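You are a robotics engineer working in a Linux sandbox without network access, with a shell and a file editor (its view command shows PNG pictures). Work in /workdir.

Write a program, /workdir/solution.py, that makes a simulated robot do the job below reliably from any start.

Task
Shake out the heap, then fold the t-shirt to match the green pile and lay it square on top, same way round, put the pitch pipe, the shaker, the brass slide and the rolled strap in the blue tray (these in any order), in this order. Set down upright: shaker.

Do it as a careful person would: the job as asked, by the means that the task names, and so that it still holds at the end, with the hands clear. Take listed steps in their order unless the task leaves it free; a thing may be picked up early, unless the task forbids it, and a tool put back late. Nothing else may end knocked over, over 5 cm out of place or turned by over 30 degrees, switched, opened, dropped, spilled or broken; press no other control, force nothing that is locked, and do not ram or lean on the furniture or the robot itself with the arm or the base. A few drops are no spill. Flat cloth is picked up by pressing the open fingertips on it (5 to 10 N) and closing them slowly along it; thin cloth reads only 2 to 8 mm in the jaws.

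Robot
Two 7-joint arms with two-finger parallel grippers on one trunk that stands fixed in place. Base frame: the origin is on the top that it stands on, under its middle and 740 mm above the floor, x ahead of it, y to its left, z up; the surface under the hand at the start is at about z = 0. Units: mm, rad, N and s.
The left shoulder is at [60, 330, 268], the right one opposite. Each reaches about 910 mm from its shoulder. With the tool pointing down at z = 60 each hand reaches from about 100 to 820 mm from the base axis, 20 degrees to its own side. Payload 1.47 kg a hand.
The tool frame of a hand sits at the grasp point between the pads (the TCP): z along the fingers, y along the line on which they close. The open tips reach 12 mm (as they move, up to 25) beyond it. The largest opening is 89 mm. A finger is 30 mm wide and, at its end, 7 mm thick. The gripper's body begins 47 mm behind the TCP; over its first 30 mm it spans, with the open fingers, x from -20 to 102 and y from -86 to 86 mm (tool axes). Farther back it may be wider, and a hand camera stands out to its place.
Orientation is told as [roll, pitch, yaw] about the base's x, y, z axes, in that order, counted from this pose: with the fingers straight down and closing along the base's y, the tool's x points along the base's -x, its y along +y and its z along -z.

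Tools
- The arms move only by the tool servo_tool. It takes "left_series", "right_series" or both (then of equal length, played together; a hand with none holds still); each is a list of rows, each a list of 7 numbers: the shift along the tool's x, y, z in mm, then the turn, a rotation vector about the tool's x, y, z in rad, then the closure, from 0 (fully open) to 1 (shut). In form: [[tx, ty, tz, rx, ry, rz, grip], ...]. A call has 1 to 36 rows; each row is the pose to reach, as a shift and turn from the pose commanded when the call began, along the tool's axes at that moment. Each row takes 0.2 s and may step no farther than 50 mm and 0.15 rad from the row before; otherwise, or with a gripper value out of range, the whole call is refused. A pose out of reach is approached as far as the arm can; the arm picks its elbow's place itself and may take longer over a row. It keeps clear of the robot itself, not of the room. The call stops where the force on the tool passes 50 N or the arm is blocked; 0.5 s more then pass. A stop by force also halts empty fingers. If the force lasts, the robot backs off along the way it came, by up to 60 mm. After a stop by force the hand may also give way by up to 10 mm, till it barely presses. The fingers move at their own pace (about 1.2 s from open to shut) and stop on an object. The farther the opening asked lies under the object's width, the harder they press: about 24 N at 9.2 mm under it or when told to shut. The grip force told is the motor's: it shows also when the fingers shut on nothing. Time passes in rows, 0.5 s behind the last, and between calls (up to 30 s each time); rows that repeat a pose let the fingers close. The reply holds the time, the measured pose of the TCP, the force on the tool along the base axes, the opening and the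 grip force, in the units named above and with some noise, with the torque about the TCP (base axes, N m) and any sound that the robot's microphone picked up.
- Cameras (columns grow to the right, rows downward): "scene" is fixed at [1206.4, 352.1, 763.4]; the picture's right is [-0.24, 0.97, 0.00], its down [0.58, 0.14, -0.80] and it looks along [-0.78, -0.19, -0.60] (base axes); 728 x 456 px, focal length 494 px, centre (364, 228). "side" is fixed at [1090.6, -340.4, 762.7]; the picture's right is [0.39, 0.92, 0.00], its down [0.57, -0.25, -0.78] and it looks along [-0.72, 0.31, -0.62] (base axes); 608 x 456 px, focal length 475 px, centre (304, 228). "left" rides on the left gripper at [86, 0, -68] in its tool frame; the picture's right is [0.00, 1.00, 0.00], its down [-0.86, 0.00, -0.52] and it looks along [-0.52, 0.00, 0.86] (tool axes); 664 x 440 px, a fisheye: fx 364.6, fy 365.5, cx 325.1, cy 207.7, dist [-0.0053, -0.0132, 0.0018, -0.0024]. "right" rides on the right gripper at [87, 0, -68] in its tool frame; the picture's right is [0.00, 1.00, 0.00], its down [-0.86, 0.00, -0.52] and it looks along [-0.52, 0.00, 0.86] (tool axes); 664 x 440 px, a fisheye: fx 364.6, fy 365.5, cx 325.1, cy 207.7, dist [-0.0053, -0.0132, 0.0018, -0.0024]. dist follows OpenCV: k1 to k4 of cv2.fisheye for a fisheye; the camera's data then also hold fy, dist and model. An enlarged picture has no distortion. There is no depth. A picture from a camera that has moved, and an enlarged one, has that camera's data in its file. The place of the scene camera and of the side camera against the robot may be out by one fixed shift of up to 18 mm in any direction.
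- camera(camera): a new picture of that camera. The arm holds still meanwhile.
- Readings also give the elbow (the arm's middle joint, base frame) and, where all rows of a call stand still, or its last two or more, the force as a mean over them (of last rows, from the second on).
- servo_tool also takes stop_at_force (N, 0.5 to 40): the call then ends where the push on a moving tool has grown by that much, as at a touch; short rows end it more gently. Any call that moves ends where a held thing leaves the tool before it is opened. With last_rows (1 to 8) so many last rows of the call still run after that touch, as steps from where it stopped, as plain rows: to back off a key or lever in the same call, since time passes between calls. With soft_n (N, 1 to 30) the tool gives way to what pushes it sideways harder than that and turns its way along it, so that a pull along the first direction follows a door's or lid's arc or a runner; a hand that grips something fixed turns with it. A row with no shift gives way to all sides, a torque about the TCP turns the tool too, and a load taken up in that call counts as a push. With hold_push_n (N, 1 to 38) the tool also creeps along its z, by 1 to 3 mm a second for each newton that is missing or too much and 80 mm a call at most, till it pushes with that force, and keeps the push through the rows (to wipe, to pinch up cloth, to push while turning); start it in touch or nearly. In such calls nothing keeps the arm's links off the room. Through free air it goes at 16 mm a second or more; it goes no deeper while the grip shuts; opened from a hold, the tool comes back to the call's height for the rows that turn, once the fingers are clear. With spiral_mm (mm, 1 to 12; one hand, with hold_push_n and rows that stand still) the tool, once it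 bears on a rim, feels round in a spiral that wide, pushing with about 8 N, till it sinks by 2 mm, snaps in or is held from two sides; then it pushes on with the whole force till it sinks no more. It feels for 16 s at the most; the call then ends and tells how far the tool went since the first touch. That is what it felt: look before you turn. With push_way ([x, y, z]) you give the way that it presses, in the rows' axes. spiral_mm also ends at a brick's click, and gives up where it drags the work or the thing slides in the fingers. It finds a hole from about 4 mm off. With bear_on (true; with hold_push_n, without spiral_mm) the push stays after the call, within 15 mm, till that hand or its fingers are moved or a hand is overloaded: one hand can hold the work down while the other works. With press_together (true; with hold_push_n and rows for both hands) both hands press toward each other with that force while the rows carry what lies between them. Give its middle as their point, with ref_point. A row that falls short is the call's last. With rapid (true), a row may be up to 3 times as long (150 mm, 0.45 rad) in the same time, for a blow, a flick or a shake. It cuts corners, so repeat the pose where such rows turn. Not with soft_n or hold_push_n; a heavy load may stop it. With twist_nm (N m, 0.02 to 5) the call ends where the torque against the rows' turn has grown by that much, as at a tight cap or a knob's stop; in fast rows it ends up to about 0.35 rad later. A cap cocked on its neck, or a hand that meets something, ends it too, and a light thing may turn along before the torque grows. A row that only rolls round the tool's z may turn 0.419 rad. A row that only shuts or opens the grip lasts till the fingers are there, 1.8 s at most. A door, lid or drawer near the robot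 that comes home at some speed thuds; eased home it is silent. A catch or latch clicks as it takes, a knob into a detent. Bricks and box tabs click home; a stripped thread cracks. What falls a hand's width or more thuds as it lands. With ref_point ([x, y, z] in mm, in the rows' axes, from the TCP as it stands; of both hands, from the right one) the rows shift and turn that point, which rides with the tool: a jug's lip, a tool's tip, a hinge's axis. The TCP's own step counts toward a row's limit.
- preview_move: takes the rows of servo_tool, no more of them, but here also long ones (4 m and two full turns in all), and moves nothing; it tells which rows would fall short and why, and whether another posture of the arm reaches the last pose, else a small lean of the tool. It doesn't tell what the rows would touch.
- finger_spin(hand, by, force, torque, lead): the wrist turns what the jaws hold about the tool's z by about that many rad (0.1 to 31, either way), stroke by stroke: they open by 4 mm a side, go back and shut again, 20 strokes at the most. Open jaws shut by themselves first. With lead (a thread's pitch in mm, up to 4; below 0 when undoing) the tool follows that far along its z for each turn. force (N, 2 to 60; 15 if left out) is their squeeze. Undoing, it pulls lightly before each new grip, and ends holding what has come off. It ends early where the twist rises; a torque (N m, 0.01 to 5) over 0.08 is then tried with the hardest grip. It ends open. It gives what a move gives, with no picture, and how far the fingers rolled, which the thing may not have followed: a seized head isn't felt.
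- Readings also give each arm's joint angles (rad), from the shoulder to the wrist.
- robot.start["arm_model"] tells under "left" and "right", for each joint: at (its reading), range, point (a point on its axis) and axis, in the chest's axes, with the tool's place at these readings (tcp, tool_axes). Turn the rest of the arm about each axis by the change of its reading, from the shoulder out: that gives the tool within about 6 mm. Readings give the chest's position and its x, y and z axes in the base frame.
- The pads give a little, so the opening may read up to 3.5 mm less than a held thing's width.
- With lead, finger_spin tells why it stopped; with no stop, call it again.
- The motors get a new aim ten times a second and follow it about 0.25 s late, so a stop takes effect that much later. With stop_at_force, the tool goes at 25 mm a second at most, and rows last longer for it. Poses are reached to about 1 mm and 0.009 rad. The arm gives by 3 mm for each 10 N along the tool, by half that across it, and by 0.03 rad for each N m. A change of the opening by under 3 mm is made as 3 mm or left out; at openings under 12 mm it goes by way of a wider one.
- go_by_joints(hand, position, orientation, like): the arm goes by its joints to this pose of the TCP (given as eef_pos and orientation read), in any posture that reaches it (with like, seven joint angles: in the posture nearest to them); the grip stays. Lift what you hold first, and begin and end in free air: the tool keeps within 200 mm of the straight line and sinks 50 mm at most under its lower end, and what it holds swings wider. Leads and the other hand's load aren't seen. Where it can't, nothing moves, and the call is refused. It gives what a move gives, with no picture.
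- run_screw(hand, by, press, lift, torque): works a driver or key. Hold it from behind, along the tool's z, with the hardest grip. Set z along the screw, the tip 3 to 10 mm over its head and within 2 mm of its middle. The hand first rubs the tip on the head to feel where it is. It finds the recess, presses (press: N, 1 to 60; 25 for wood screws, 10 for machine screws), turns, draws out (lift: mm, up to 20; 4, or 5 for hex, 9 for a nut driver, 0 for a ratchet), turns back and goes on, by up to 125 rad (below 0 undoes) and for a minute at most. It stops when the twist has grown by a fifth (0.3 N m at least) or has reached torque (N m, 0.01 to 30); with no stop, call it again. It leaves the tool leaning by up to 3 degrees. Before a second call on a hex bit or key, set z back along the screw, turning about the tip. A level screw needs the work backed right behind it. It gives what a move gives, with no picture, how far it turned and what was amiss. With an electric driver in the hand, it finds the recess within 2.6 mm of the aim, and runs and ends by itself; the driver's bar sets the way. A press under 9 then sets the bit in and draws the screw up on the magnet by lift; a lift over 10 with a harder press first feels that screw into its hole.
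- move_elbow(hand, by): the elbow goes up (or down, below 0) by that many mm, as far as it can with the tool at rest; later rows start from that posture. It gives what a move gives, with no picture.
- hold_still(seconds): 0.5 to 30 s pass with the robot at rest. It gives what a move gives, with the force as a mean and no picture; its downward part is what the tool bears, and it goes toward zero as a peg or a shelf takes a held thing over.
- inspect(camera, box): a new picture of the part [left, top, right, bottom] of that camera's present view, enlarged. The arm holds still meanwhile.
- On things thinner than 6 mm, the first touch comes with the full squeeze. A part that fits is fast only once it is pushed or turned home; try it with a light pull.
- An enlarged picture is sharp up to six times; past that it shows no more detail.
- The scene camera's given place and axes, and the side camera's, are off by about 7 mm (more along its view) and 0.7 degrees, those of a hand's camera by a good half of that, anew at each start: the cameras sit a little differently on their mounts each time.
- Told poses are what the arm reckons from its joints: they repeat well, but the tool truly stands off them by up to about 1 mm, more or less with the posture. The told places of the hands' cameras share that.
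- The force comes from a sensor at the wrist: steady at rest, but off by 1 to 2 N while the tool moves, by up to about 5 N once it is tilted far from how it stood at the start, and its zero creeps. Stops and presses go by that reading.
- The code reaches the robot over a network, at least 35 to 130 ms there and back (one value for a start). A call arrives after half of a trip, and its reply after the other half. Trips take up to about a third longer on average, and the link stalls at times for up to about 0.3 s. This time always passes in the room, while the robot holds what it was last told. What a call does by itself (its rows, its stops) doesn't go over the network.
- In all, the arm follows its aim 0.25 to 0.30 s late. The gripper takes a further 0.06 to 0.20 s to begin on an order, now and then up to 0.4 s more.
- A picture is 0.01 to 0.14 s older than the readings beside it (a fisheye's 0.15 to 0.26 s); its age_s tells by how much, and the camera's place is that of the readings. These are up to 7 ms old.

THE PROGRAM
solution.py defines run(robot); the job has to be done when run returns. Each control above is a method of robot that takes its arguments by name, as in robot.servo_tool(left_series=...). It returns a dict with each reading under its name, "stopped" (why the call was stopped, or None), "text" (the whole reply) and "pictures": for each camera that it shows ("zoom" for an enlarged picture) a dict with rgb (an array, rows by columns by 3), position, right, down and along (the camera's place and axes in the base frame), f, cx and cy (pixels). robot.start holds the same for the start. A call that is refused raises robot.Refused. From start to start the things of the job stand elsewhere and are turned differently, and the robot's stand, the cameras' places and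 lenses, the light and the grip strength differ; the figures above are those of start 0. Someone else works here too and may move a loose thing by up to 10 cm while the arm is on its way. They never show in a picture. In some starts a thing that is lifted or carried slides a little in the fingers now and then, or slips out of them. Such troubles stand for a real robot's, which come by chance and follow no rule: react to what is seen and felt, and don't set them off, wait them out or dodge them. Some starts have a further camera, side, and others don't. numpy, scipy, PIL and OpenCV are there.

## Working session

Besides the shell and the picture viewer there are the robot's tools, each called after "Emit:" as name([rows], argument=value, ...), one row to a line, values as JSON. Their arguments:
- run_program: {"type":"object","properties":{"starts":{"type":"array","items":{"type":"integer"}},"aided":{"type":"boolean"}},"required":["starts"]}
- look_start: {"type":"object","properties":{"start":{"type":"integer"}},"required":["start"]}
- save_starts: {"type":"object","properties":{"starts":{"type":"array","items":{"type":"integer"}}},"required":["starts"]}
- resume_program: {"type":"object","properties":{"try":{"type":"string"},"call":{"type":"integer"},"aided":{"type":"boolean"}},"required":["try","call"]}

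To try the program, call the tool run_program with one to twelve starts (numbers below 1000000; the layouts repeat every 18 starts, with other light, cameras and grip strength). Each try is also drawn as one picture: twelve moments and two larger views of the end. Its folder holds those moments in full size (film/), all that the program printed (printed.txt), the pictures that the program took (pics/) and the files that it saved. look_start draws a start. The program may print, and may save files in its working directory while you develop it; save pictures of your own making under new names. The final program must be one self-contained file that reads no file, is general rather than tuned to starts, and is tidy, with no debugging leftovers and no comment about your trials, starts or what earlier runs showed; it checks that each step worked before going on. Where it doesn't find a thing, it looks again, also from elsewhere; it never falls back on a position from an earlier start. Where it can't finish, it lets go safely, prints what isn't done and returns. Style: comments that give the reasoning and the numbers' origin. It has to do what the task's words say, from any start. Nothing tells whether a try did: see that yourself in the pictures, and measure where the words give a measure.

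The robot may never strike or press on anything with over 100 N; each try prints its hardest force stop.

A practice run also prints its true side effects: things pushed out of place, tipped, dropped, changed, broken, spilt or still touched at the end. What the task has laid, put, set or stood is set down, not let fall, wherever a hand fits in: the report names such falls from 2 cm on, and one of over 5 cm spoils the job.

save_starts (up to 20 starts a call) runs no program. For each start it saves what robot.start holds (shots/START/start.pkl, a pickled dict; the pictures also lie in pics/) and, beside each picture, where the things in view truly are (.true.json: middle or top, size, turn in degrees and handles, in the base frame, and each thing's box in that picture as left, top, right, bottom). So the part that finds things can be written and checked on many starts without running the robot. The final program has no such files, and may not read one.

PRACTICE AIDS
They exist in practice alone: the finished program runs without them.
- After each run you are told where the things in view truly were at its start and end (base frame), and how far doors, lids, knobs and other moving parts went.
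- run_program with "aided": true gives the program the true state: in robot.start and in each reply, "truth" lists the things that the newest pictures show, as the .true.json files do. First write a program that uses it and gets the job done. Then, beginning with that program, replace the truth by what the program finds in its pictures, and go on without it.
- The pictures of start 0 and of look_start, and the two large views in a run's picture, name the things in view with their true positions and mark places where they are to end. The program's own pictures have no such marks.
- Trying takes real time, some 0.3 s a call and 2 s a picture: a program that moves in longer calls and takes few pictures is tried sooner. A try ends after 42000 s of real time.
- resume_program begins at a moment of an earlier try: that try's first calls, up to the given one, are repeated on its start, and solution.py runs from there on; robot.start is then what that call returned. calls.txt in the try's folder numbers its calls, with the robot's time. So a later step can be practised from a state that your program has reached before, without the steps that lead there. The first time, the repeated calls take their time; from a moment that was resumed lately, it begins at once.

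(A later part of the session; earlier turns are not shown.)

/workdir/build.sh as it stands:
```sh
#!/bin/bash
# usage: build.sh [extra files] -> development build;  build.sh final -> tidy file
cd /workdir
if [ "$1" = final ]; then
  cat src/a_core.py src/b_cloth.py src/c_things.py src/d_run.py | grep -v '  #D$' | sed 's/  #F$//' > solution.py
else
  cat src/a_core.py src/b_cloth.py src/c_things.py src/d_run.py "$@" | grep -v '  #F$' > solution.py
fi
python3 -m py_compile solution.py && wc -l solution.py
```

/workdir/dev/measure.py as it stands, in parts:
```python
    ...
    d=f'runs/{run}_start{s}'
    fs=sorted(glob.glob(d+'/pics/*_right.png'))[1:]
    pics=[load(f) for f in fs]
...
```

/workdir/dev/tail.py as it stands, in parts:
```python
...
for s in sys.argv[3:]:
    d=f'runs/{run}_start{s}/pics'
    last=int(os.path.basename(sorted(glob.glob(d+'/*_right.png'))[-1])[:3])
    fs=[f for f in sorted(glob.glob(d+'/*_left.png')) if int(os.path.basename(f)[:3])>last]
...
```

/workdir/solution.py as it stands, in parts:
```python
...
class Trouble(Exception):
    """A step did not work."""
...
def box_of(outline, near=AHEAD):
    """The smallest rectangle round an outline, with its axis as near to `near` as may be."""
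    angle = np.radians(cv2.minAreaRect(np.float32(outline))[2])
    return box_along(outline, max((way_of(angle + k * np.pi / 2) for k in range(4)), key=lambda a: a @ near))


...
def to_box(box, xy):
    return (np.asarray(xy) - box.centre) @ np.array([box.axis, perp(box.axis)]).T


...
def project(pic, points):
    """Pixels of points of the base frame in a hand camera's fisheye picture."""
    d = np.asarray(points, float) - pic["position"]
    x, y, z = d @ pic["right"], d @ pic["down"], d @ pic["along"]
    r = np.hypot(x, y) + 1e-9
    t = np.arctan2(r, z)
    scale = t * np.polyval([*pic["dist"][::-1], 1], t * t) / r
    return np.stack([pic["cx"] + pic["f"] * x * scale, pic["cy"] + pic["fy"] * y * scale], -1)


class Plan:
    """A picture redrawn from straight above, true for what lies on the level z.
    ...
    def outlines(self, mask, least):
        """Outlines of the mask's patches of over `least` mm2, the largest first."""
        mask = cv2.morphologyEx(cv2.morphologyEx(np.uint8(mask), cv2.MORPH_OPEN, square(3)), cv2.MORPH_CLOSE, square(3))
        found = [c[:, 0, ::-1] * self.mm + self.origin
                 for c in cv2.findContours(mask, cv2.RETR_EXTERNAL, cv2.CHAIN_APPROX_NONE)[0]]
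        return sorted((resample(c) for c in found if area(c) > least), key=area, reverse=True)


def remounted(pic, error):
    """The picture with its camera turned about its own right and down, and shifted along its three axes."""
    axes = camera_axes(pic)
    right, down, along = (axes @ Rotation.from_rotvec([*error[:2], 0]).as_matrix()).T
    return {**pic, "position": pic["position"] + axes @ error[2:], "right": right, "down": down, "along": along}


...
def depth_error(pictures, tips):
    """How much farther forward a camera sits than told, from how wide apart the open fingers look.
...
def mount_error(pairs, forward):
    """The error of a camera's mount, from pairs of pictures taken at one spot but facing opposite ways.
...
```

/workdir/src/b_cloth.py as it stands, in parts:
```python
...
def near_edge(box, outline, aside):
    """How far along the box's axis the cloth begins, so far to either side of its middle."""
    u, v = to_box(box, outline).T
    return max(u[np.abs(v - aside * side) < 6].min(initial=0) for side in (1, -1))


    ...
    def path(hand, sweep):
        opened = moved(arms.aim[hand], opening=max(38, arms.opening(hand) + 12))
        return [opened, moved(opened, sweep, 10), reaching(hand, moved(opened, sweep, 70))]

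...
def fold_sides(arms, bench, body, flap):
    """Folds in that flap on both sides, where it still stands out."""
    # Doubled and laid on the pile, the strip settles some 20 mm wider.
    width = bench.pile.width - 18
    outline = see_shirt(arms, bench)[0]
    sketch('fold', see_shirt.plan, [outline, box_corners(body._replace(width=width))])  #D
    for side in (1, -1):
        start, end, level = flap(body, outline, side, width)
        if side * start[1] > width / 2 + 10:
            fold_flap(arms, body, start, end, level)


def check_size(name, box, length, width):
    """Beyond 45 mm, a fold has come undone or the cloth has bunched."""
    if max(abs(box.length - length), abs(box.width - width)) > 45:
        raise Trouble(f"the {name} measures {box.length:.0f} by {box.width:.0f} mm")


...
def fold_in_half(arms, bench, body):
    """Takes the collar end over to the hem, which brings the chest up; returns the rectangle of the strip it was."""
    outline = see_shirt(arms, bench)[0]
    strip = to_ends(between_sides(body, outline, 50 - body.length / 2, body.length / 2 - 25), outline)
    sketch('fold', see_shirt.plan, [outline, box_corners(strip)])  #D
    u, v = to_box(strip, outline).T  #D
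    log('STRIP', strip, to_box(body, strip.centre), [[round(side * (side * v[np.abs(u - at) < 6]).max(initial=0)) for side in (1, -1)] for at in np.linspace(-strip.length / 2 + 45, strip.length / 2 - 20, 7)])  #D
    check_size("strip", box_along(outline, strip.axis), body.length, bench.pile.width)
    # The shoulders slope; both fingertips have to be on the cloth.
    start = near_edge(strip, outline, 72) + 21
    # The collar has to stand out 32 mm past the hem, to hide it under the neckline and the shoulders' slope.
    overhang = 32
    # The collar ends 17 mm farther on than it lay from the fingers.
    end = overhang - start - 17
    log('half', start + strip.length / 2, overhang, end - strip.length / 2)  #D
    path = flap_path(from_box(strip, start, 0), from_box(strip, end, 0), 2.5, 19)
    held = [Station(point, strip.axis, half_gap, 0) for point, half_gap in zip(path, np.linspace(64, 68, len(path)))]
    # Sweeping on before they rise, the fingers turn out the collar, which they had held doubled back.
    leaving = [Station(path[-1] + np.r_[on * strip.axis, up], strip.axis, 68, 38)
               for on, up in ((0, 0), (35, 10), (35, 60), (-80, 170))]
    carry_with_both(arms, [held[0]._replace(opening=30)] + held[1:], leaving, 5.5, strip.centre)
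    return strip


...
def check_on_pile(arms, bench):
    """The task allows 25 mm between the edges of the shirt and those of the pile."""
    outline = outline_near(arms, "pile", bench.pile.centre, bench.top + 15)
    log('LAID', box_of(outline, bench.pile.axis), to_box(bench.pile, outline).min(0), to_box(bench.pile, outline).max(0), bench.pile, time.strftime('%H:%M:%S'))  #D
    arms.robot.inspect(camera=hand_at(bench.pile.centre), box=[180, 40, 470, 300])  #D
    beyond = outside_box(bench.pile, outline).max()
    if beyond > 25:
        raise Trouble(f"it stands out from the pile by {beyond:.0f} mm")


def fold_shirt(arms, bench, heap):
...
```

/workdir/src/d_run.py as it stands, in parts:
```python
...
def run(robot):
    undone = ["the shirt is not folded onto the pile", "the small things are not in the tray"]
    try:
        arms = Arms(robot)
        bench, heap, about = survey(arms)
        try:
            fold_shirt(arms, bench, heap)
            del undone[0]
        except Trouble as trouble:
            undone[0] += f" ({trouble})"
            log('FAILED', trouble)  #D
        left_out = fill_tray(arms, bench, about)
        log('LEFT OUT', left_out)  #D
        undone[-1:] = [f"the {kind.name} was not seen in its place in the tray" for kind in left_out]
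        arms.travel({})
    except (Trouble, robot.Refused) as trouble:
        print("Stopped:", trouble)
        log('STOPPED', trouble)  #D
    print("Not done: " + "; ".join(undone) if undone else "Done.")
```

View /workdir/viz/t1.jpg

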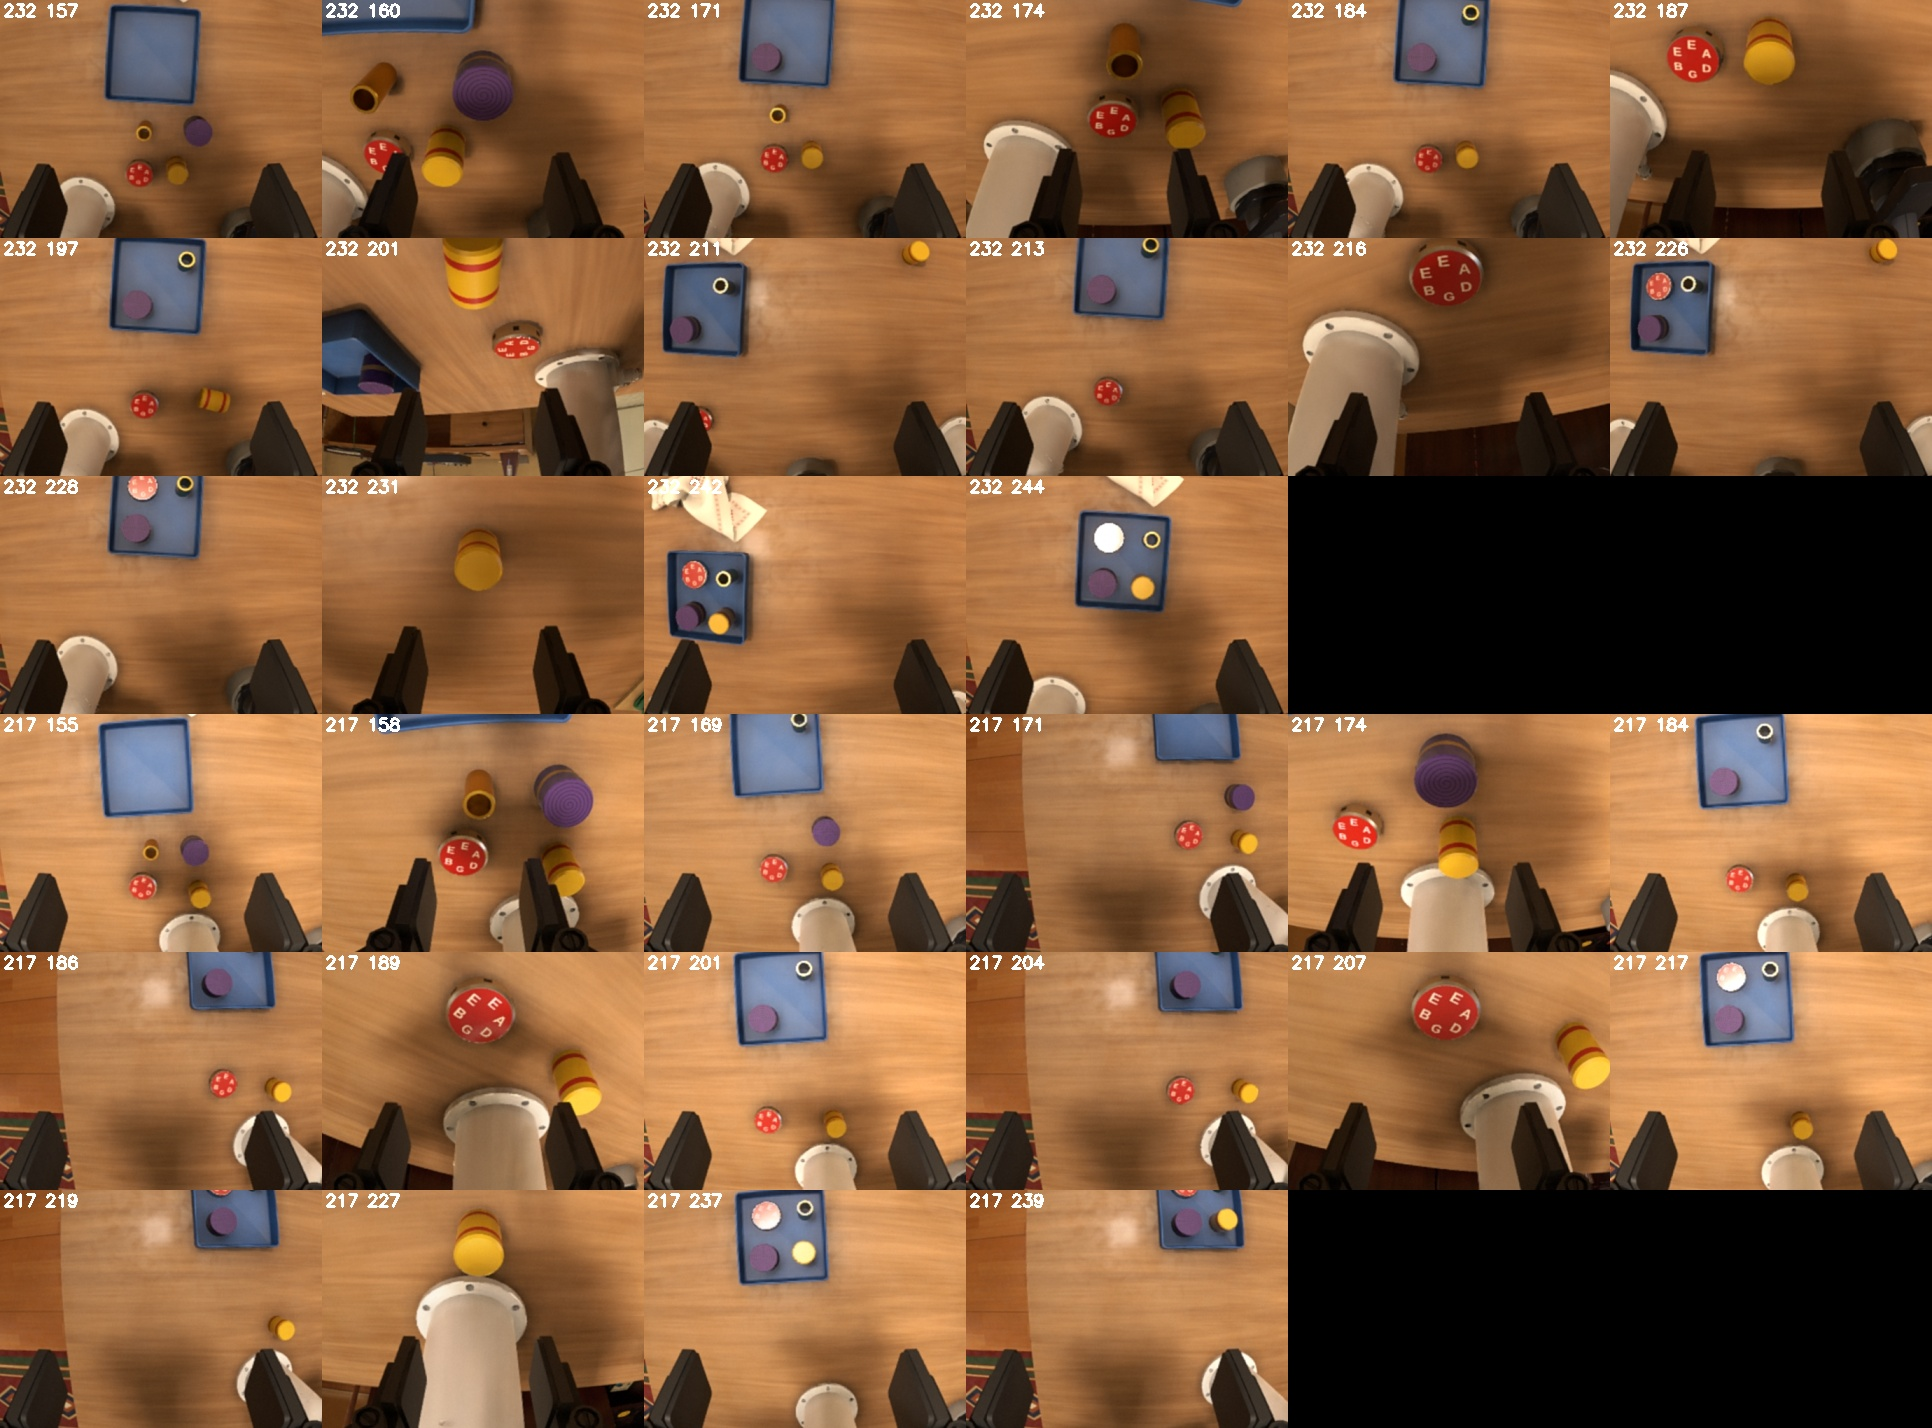

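View /workdir/viz/t2.jpg

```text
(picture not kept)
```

```bash
cd /workdir && cat > dev/cloth.py <<'EOF'
"""usage: cloth.py run out starts: the pictures of the shirt from its first shake till it is laid"""
import sys,glob,cv2,numpy as np,os
run,out=sys.argv[1:3]
rows=[]
for s in sys.argv[3:]:
    d=f'runs/{run}_start{s}/pics'
    num=lambda f:int(os.path.basename(f)[:3])
    last=num(sorted(glob.glob(d+'/*_right.png'))[-1])
    fs=[f for f in sorted(glob.glob(d+'/*t.png')) if 27<num(f)<=last]
    ims=[]
    for f in fs:
        im=cv2.resize(cv2.imread(f)[20:400,110:550],None,fx=0.62,fy=0.62,interpolation=cv2.INTER_AREA)
        cv2.putText(im,s+' '+os.path.basename(f)[:5],(3,16),0,0.55,(255,255,255),2); ims.append(im)
    while len(ims)%7: ims.append(ims[0]*0)
    rows+=[np.hstack(ims[i:i+7]) for i in range(0,len(ims),7)]
cv2.imwrite(out,np.vstack(rows))
EOF
python3 dev/cloth.py 022 viz/c1.jpg 226 228 216
```

```text
(no output)
```

View /workdir/viz/c1.jpg

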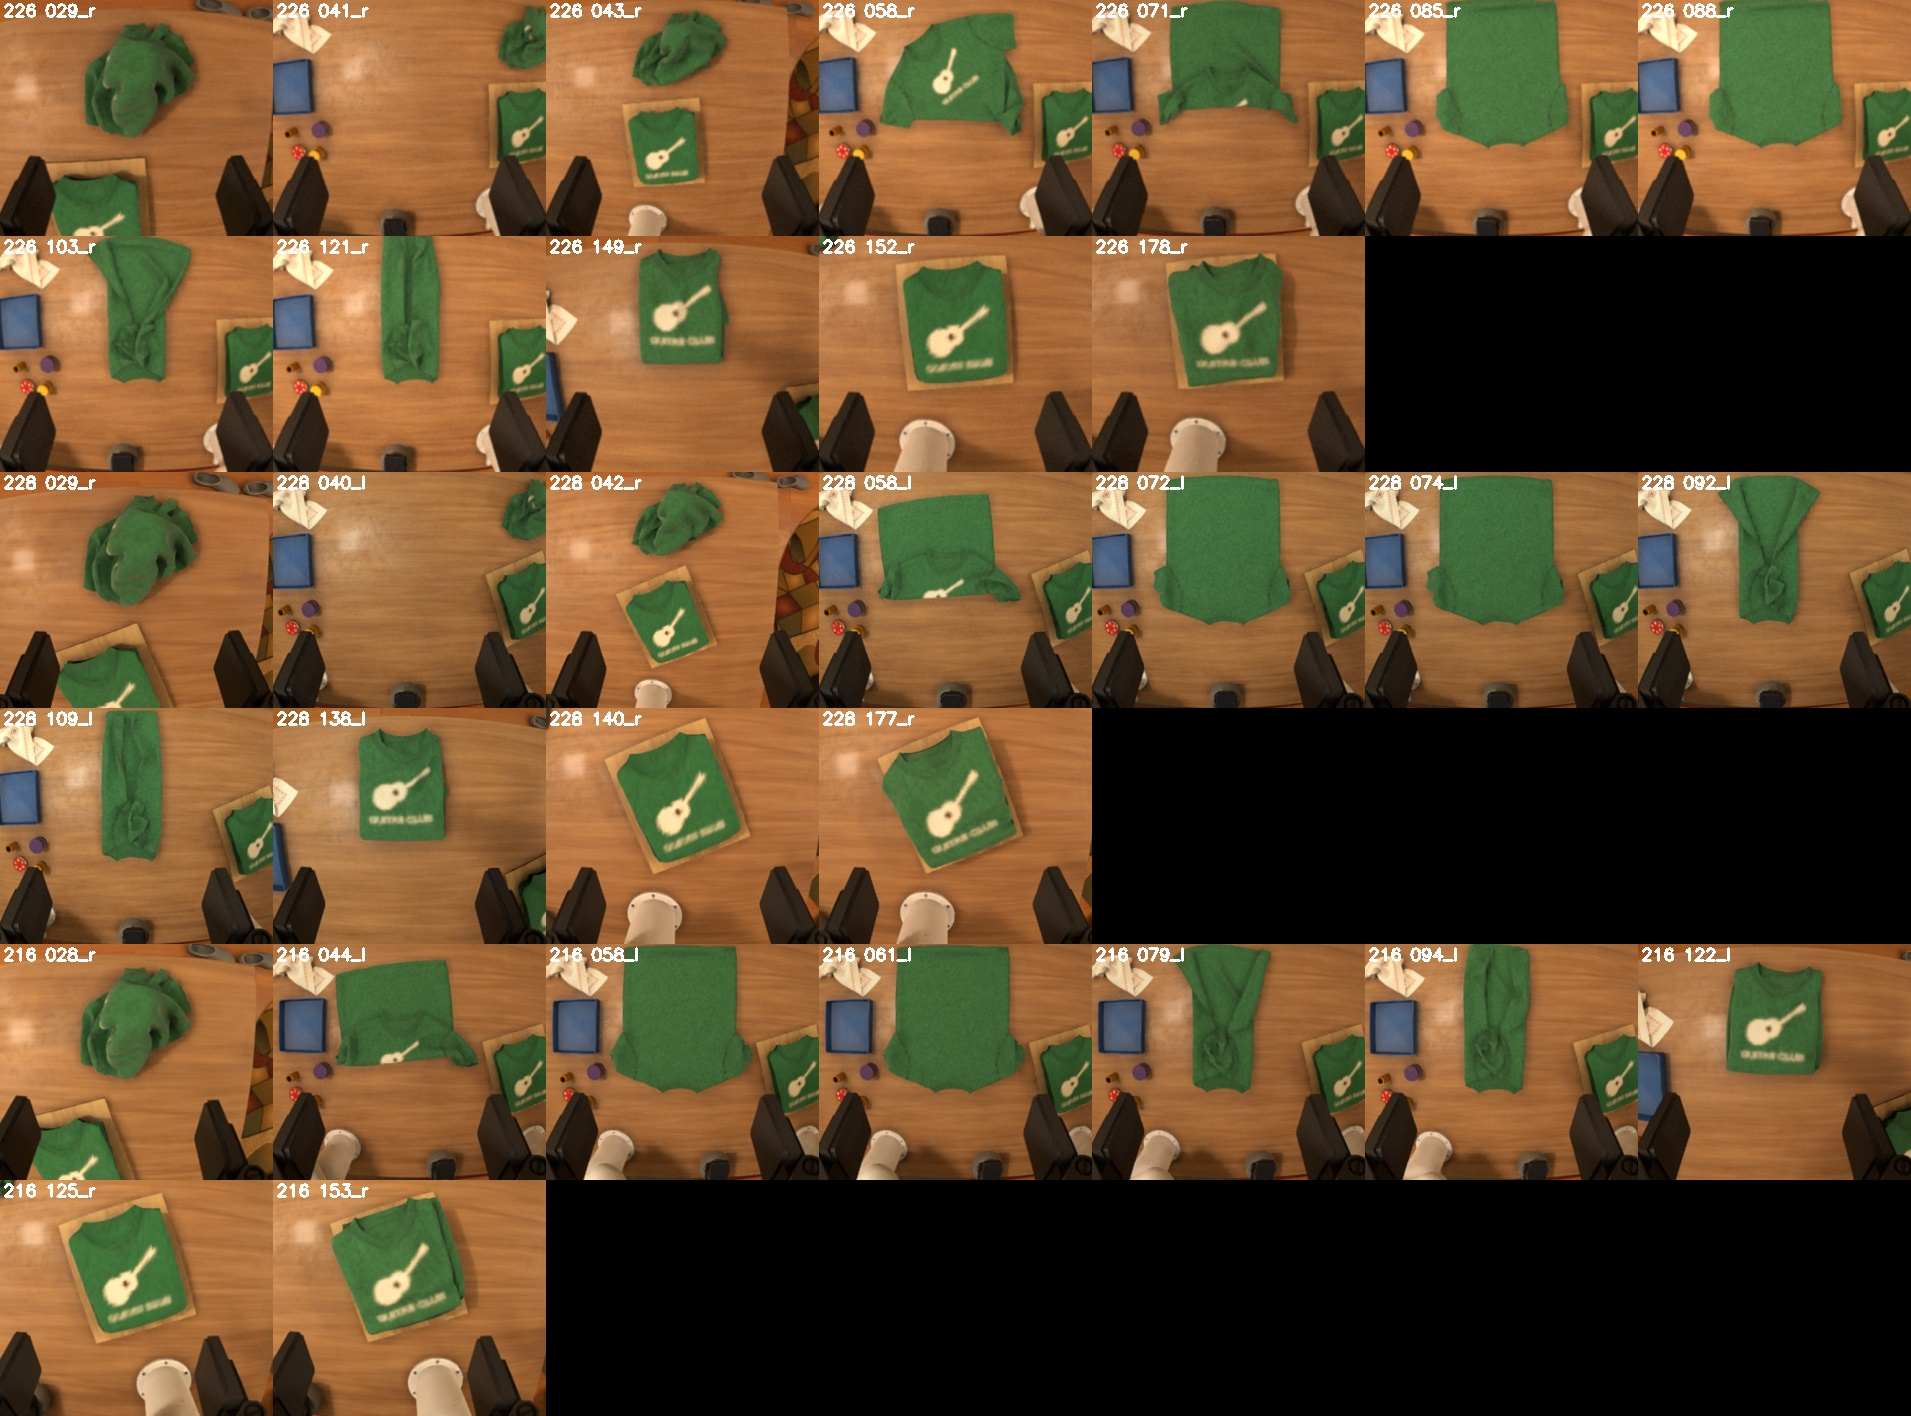

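```bash
cd /workdir && cat > dev/strips.py <<'EOF'
"""usage: strips.py run: the strip's width along its length, from a final build's pictures"""
import sys,glob,json,cv2,numpy as np,os
sys.path.insert(0,'/workdir')
import solution as S
def load(png):
    p=json.load(open(png[:-4]+'.json'))
    for k in ('position','right','down','along','dist'):
        if k in p: p[k]=np.array(p[k],float)
    p['rgb']=cv2.imread(png)[:,:,::-1].copy(); return p
def mount(d,hand):
    pics=[load(f) for f in sorted(glob.glob(f'{d}/pics/*_{hand}.png'))[1:9]]
    k=next(i for i in range(len(pics)-3) if pics[i+1]['position'][2]<360 and pics[i+2]['position'][2]<360)
    cal=pics[k:k+4]; p=cal[-1]
    x=-0.857*p['down']-0.516*p['along']; z=-0.516*p['down']+0.857*p['along']
    return S.mount_error([(cal[0],cal[3]),(cal[1],cal[2])],S.depth_error(cal,p['position']-72*x+80*z))
rows=[]
for d in sorted(glob.glob(f'runs/{sys.argv[1]}_start*')):
    fs=sorted(glob.glob(d+'/pics/*t.png')); k=fs.index(sorted(glob.glob(d+'/pics/*_right.png'))[-1])
    res=[]
    for f,level in ((fs[k-3],4),(fs[k-2],15)):
        hand=f.split('_')[-1][:-4]; pic=S.remounted(load(f),mount(d,hand))
        plan=S.Plan(pic,level,mm=1.0)
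        o=min(plan.outlines(plan.green,12000),key=lambda o:abs(o[:,1].mean()-pic['position'][1]))
        b=S.box_of(o); u,v=S.to_box(b,o).T; u=u-u.min()
        at=(45,100,160,220,280,340,390) if level==4 else (20,70,120,170)
        res+=[np.ptp(v[np.abs(u-t)<4]) for t in at]+[b.width]
    rows.append(res); print(d[-3:],np.round(res[:8]).astype(int),np.round(res[8:]).astype(int))
print('mean',np.round(np.mean(rows,0)).astype(int)); print('sd',np.round(np.std(rows,0),1))
EOF
timeout 550 python3 dev/strips.py 022
```

```text
216 [168 172 170 173 183 181 178 184] [185 191 183 171 191]
217 [172 176 173 169 164 158 152 177] [175 171 170 166 176]
218 [157 163 161 162 165 165 159 167] [167 168 162 152 172]
219 [159 161 160 161 159 155 148 162] [161 157 158 159 169]
220 [157 160 163 168 171 170 164 173] [170 169 168 171 172]
224 [149 155 154 155 159 155 146 160] [161 156 153 143 162]
226 [160 163 160 161 163 156 144 164] [162 164 165 150 174]
228 [166 170 169 169 167 160 151 171] [172 168 168 161 177]
229 [163 165 164 164 165 166 160 169] [167 169 174 173 177]
231 [153 157 155 158 161 163 159 164] [161 165 159 160 167]
232 [152 158 158 158 158 155 151 162] [162 162 156 162 165]
233 [165 174 173 174 176 171 165 178] [178 176 174 168 178]
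mean [160 165 163 164 166 163 157 169 168 168 166 161 173]
sd [6.8 6.7 6.3 5.9 7.2 7.8 9.4 7.1 7.5 8.7 8.4 8.9 7.2]
```

```bash
cd /workdir && cp solution.py dev/solution_022.py && cp -r src src_022 && python3 - <<'EOF'
def sub(path, old, new):
    s=open(path).read()
    assert s.count(old)==1, (path, old, s.count(old))
    open(path,'w').write(s.replace(old,new))
B='src/b_cloth.py'
sub(B,"""    # Doubled and laid on the pile, the strip settles some 20 mm wider.
    width = bench.pile.width - 18
""","""    # Doubled and laid on the pile, the strip settles some 25 mm wider.
    width = bench.pile.width - 23
""")
sub(B,"""def check_size(name, box, length, width):
    \"\"\"Beyond 45 mm, a fold has come undone or the cloth has bunched.\"\"\"
    if max(abs(box.length - length), abs(box.width - width)) > 45:
""","""def check_size(name, box, length, width, slack=45):
    \"\"\"Beyond 45 mm, a fold has come undone or the cloth has bunched.\"\"\"
    if max(abs(box.length - length), abs(box.width - width)) > slack:
""")
sub(B,"near_edge(strip, outline, 72) + 21","near_edge(strip, outline, min(72, strip.width / 2 - 10)) + 21")
sub(B,"""    \"\"\"The task allows 25 mm between the edges of the shirt and those of the pile.\"\"\"
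""","""    \"\"\"The task allows 25 mm between the shirt and the pile, in their edges and in their size.\"\"\"
""")
sub(B,"""        raise Trouble(f"it stands out from the pile by {beyond:.0f} mm")
""","""        raise Trouble(f"it stands out from the pile by {beyond:.0f} mm")
    check_size("laid shirt", box_of(outline, bench.pile.axis), bench.pile.length, bench.pile.width, slack=25)
""")
sub('src/d_run.py','"the shirt is not folded onto the pile"','"the shirt is not folded neatly onto the pile"')
EOF
./build.sh final; diff dev/solution_022.py solution.py; awk 'length>120' solution.py; timeout 500 python3 dev/fake2.py $(seq 0 17) | sort | uniq -c | sort -rn | head -30
```

```text
1400 solution.py
890,891c890,891
<     # Doubled and laid on the pile, the strip settles some 20 mm wider.
<     width = bench.pile.width - 18
---
>     # Doubled and laid on the pile, the strip settles some 25 mm wider.
>     width = bench.pile.width - 23
899c899
< def check_size(name, box, length, width):
---
> def check_size(name, box, length, width, slack=45):
901c901
<     if max(abs(box.length - length), abs(box.width - width)) > 45:
---
>     if max(abs(box.length - length), abs(box.width - width)) > slack:
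969c969
<     start = near_edge(strip, outline, 72) + 21
---
>     start = near_edge(strip, outline, min(72, strip.width / 2 - 10)) + 21
1025c1025
<     """The task allows 25 mm between the edges of the shirt and those of the pile."""
---
>     """The task allows 25 mm between the shirt and the pile, in their edges and in their size."""
1029a1030
>     check_size("laid shirt", box_of(outline, bench.pile.axis), bench.pile.length, bench.pile.width, slack=25)
1385c1386
<     undone = ["the shirt is not folded onto the pile", "the small things are not in the tray"]
---
>     undone = ["the shirt is not folded neatly onto the pile", "the small things are not in the tray"]
     18 Done.
      1 9 ok calls 97 sim 186 cpu 2.0
      1 8 ok calls 88 sim 161 cpu 2.0
      1 7 ok calls 101 sim 204 cpu 2.0
      1 6 ok calls 88 sim 163 cpu 2.0
      1 5 ok calls 97 sim 183 cpu 2.1
      1 4 ok calls 88 sim 162 cpu 1.9
      1 3 ok calls 100 sim 197 cpu 2.0
      1 2 ok calls 88 sim 161 cpu 2.0
      1 17 ok calls 100 sim 195 cpu 2.2
      1 16 ok calls 88 sim 162 cpu 2.0
      1 15 ok calls 100 sim 197 cpu 2.2
      1 14 ok calls 88 sim 164 cpu 1.9
      1 13 ok calls 97 sim 185 cpu 2.1
      1 12 ok calls 107 sim 210 cpu 2.3
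      1 11 ok calls 121 sim 231 cpu 2.0
      1 10 ok calls 107 sim 210 cpu 2.1
      1 1 ok calls 106 sim 207 cpu 2.0
      1 0 ok calls 88 sim 162 cpu 2.2
```

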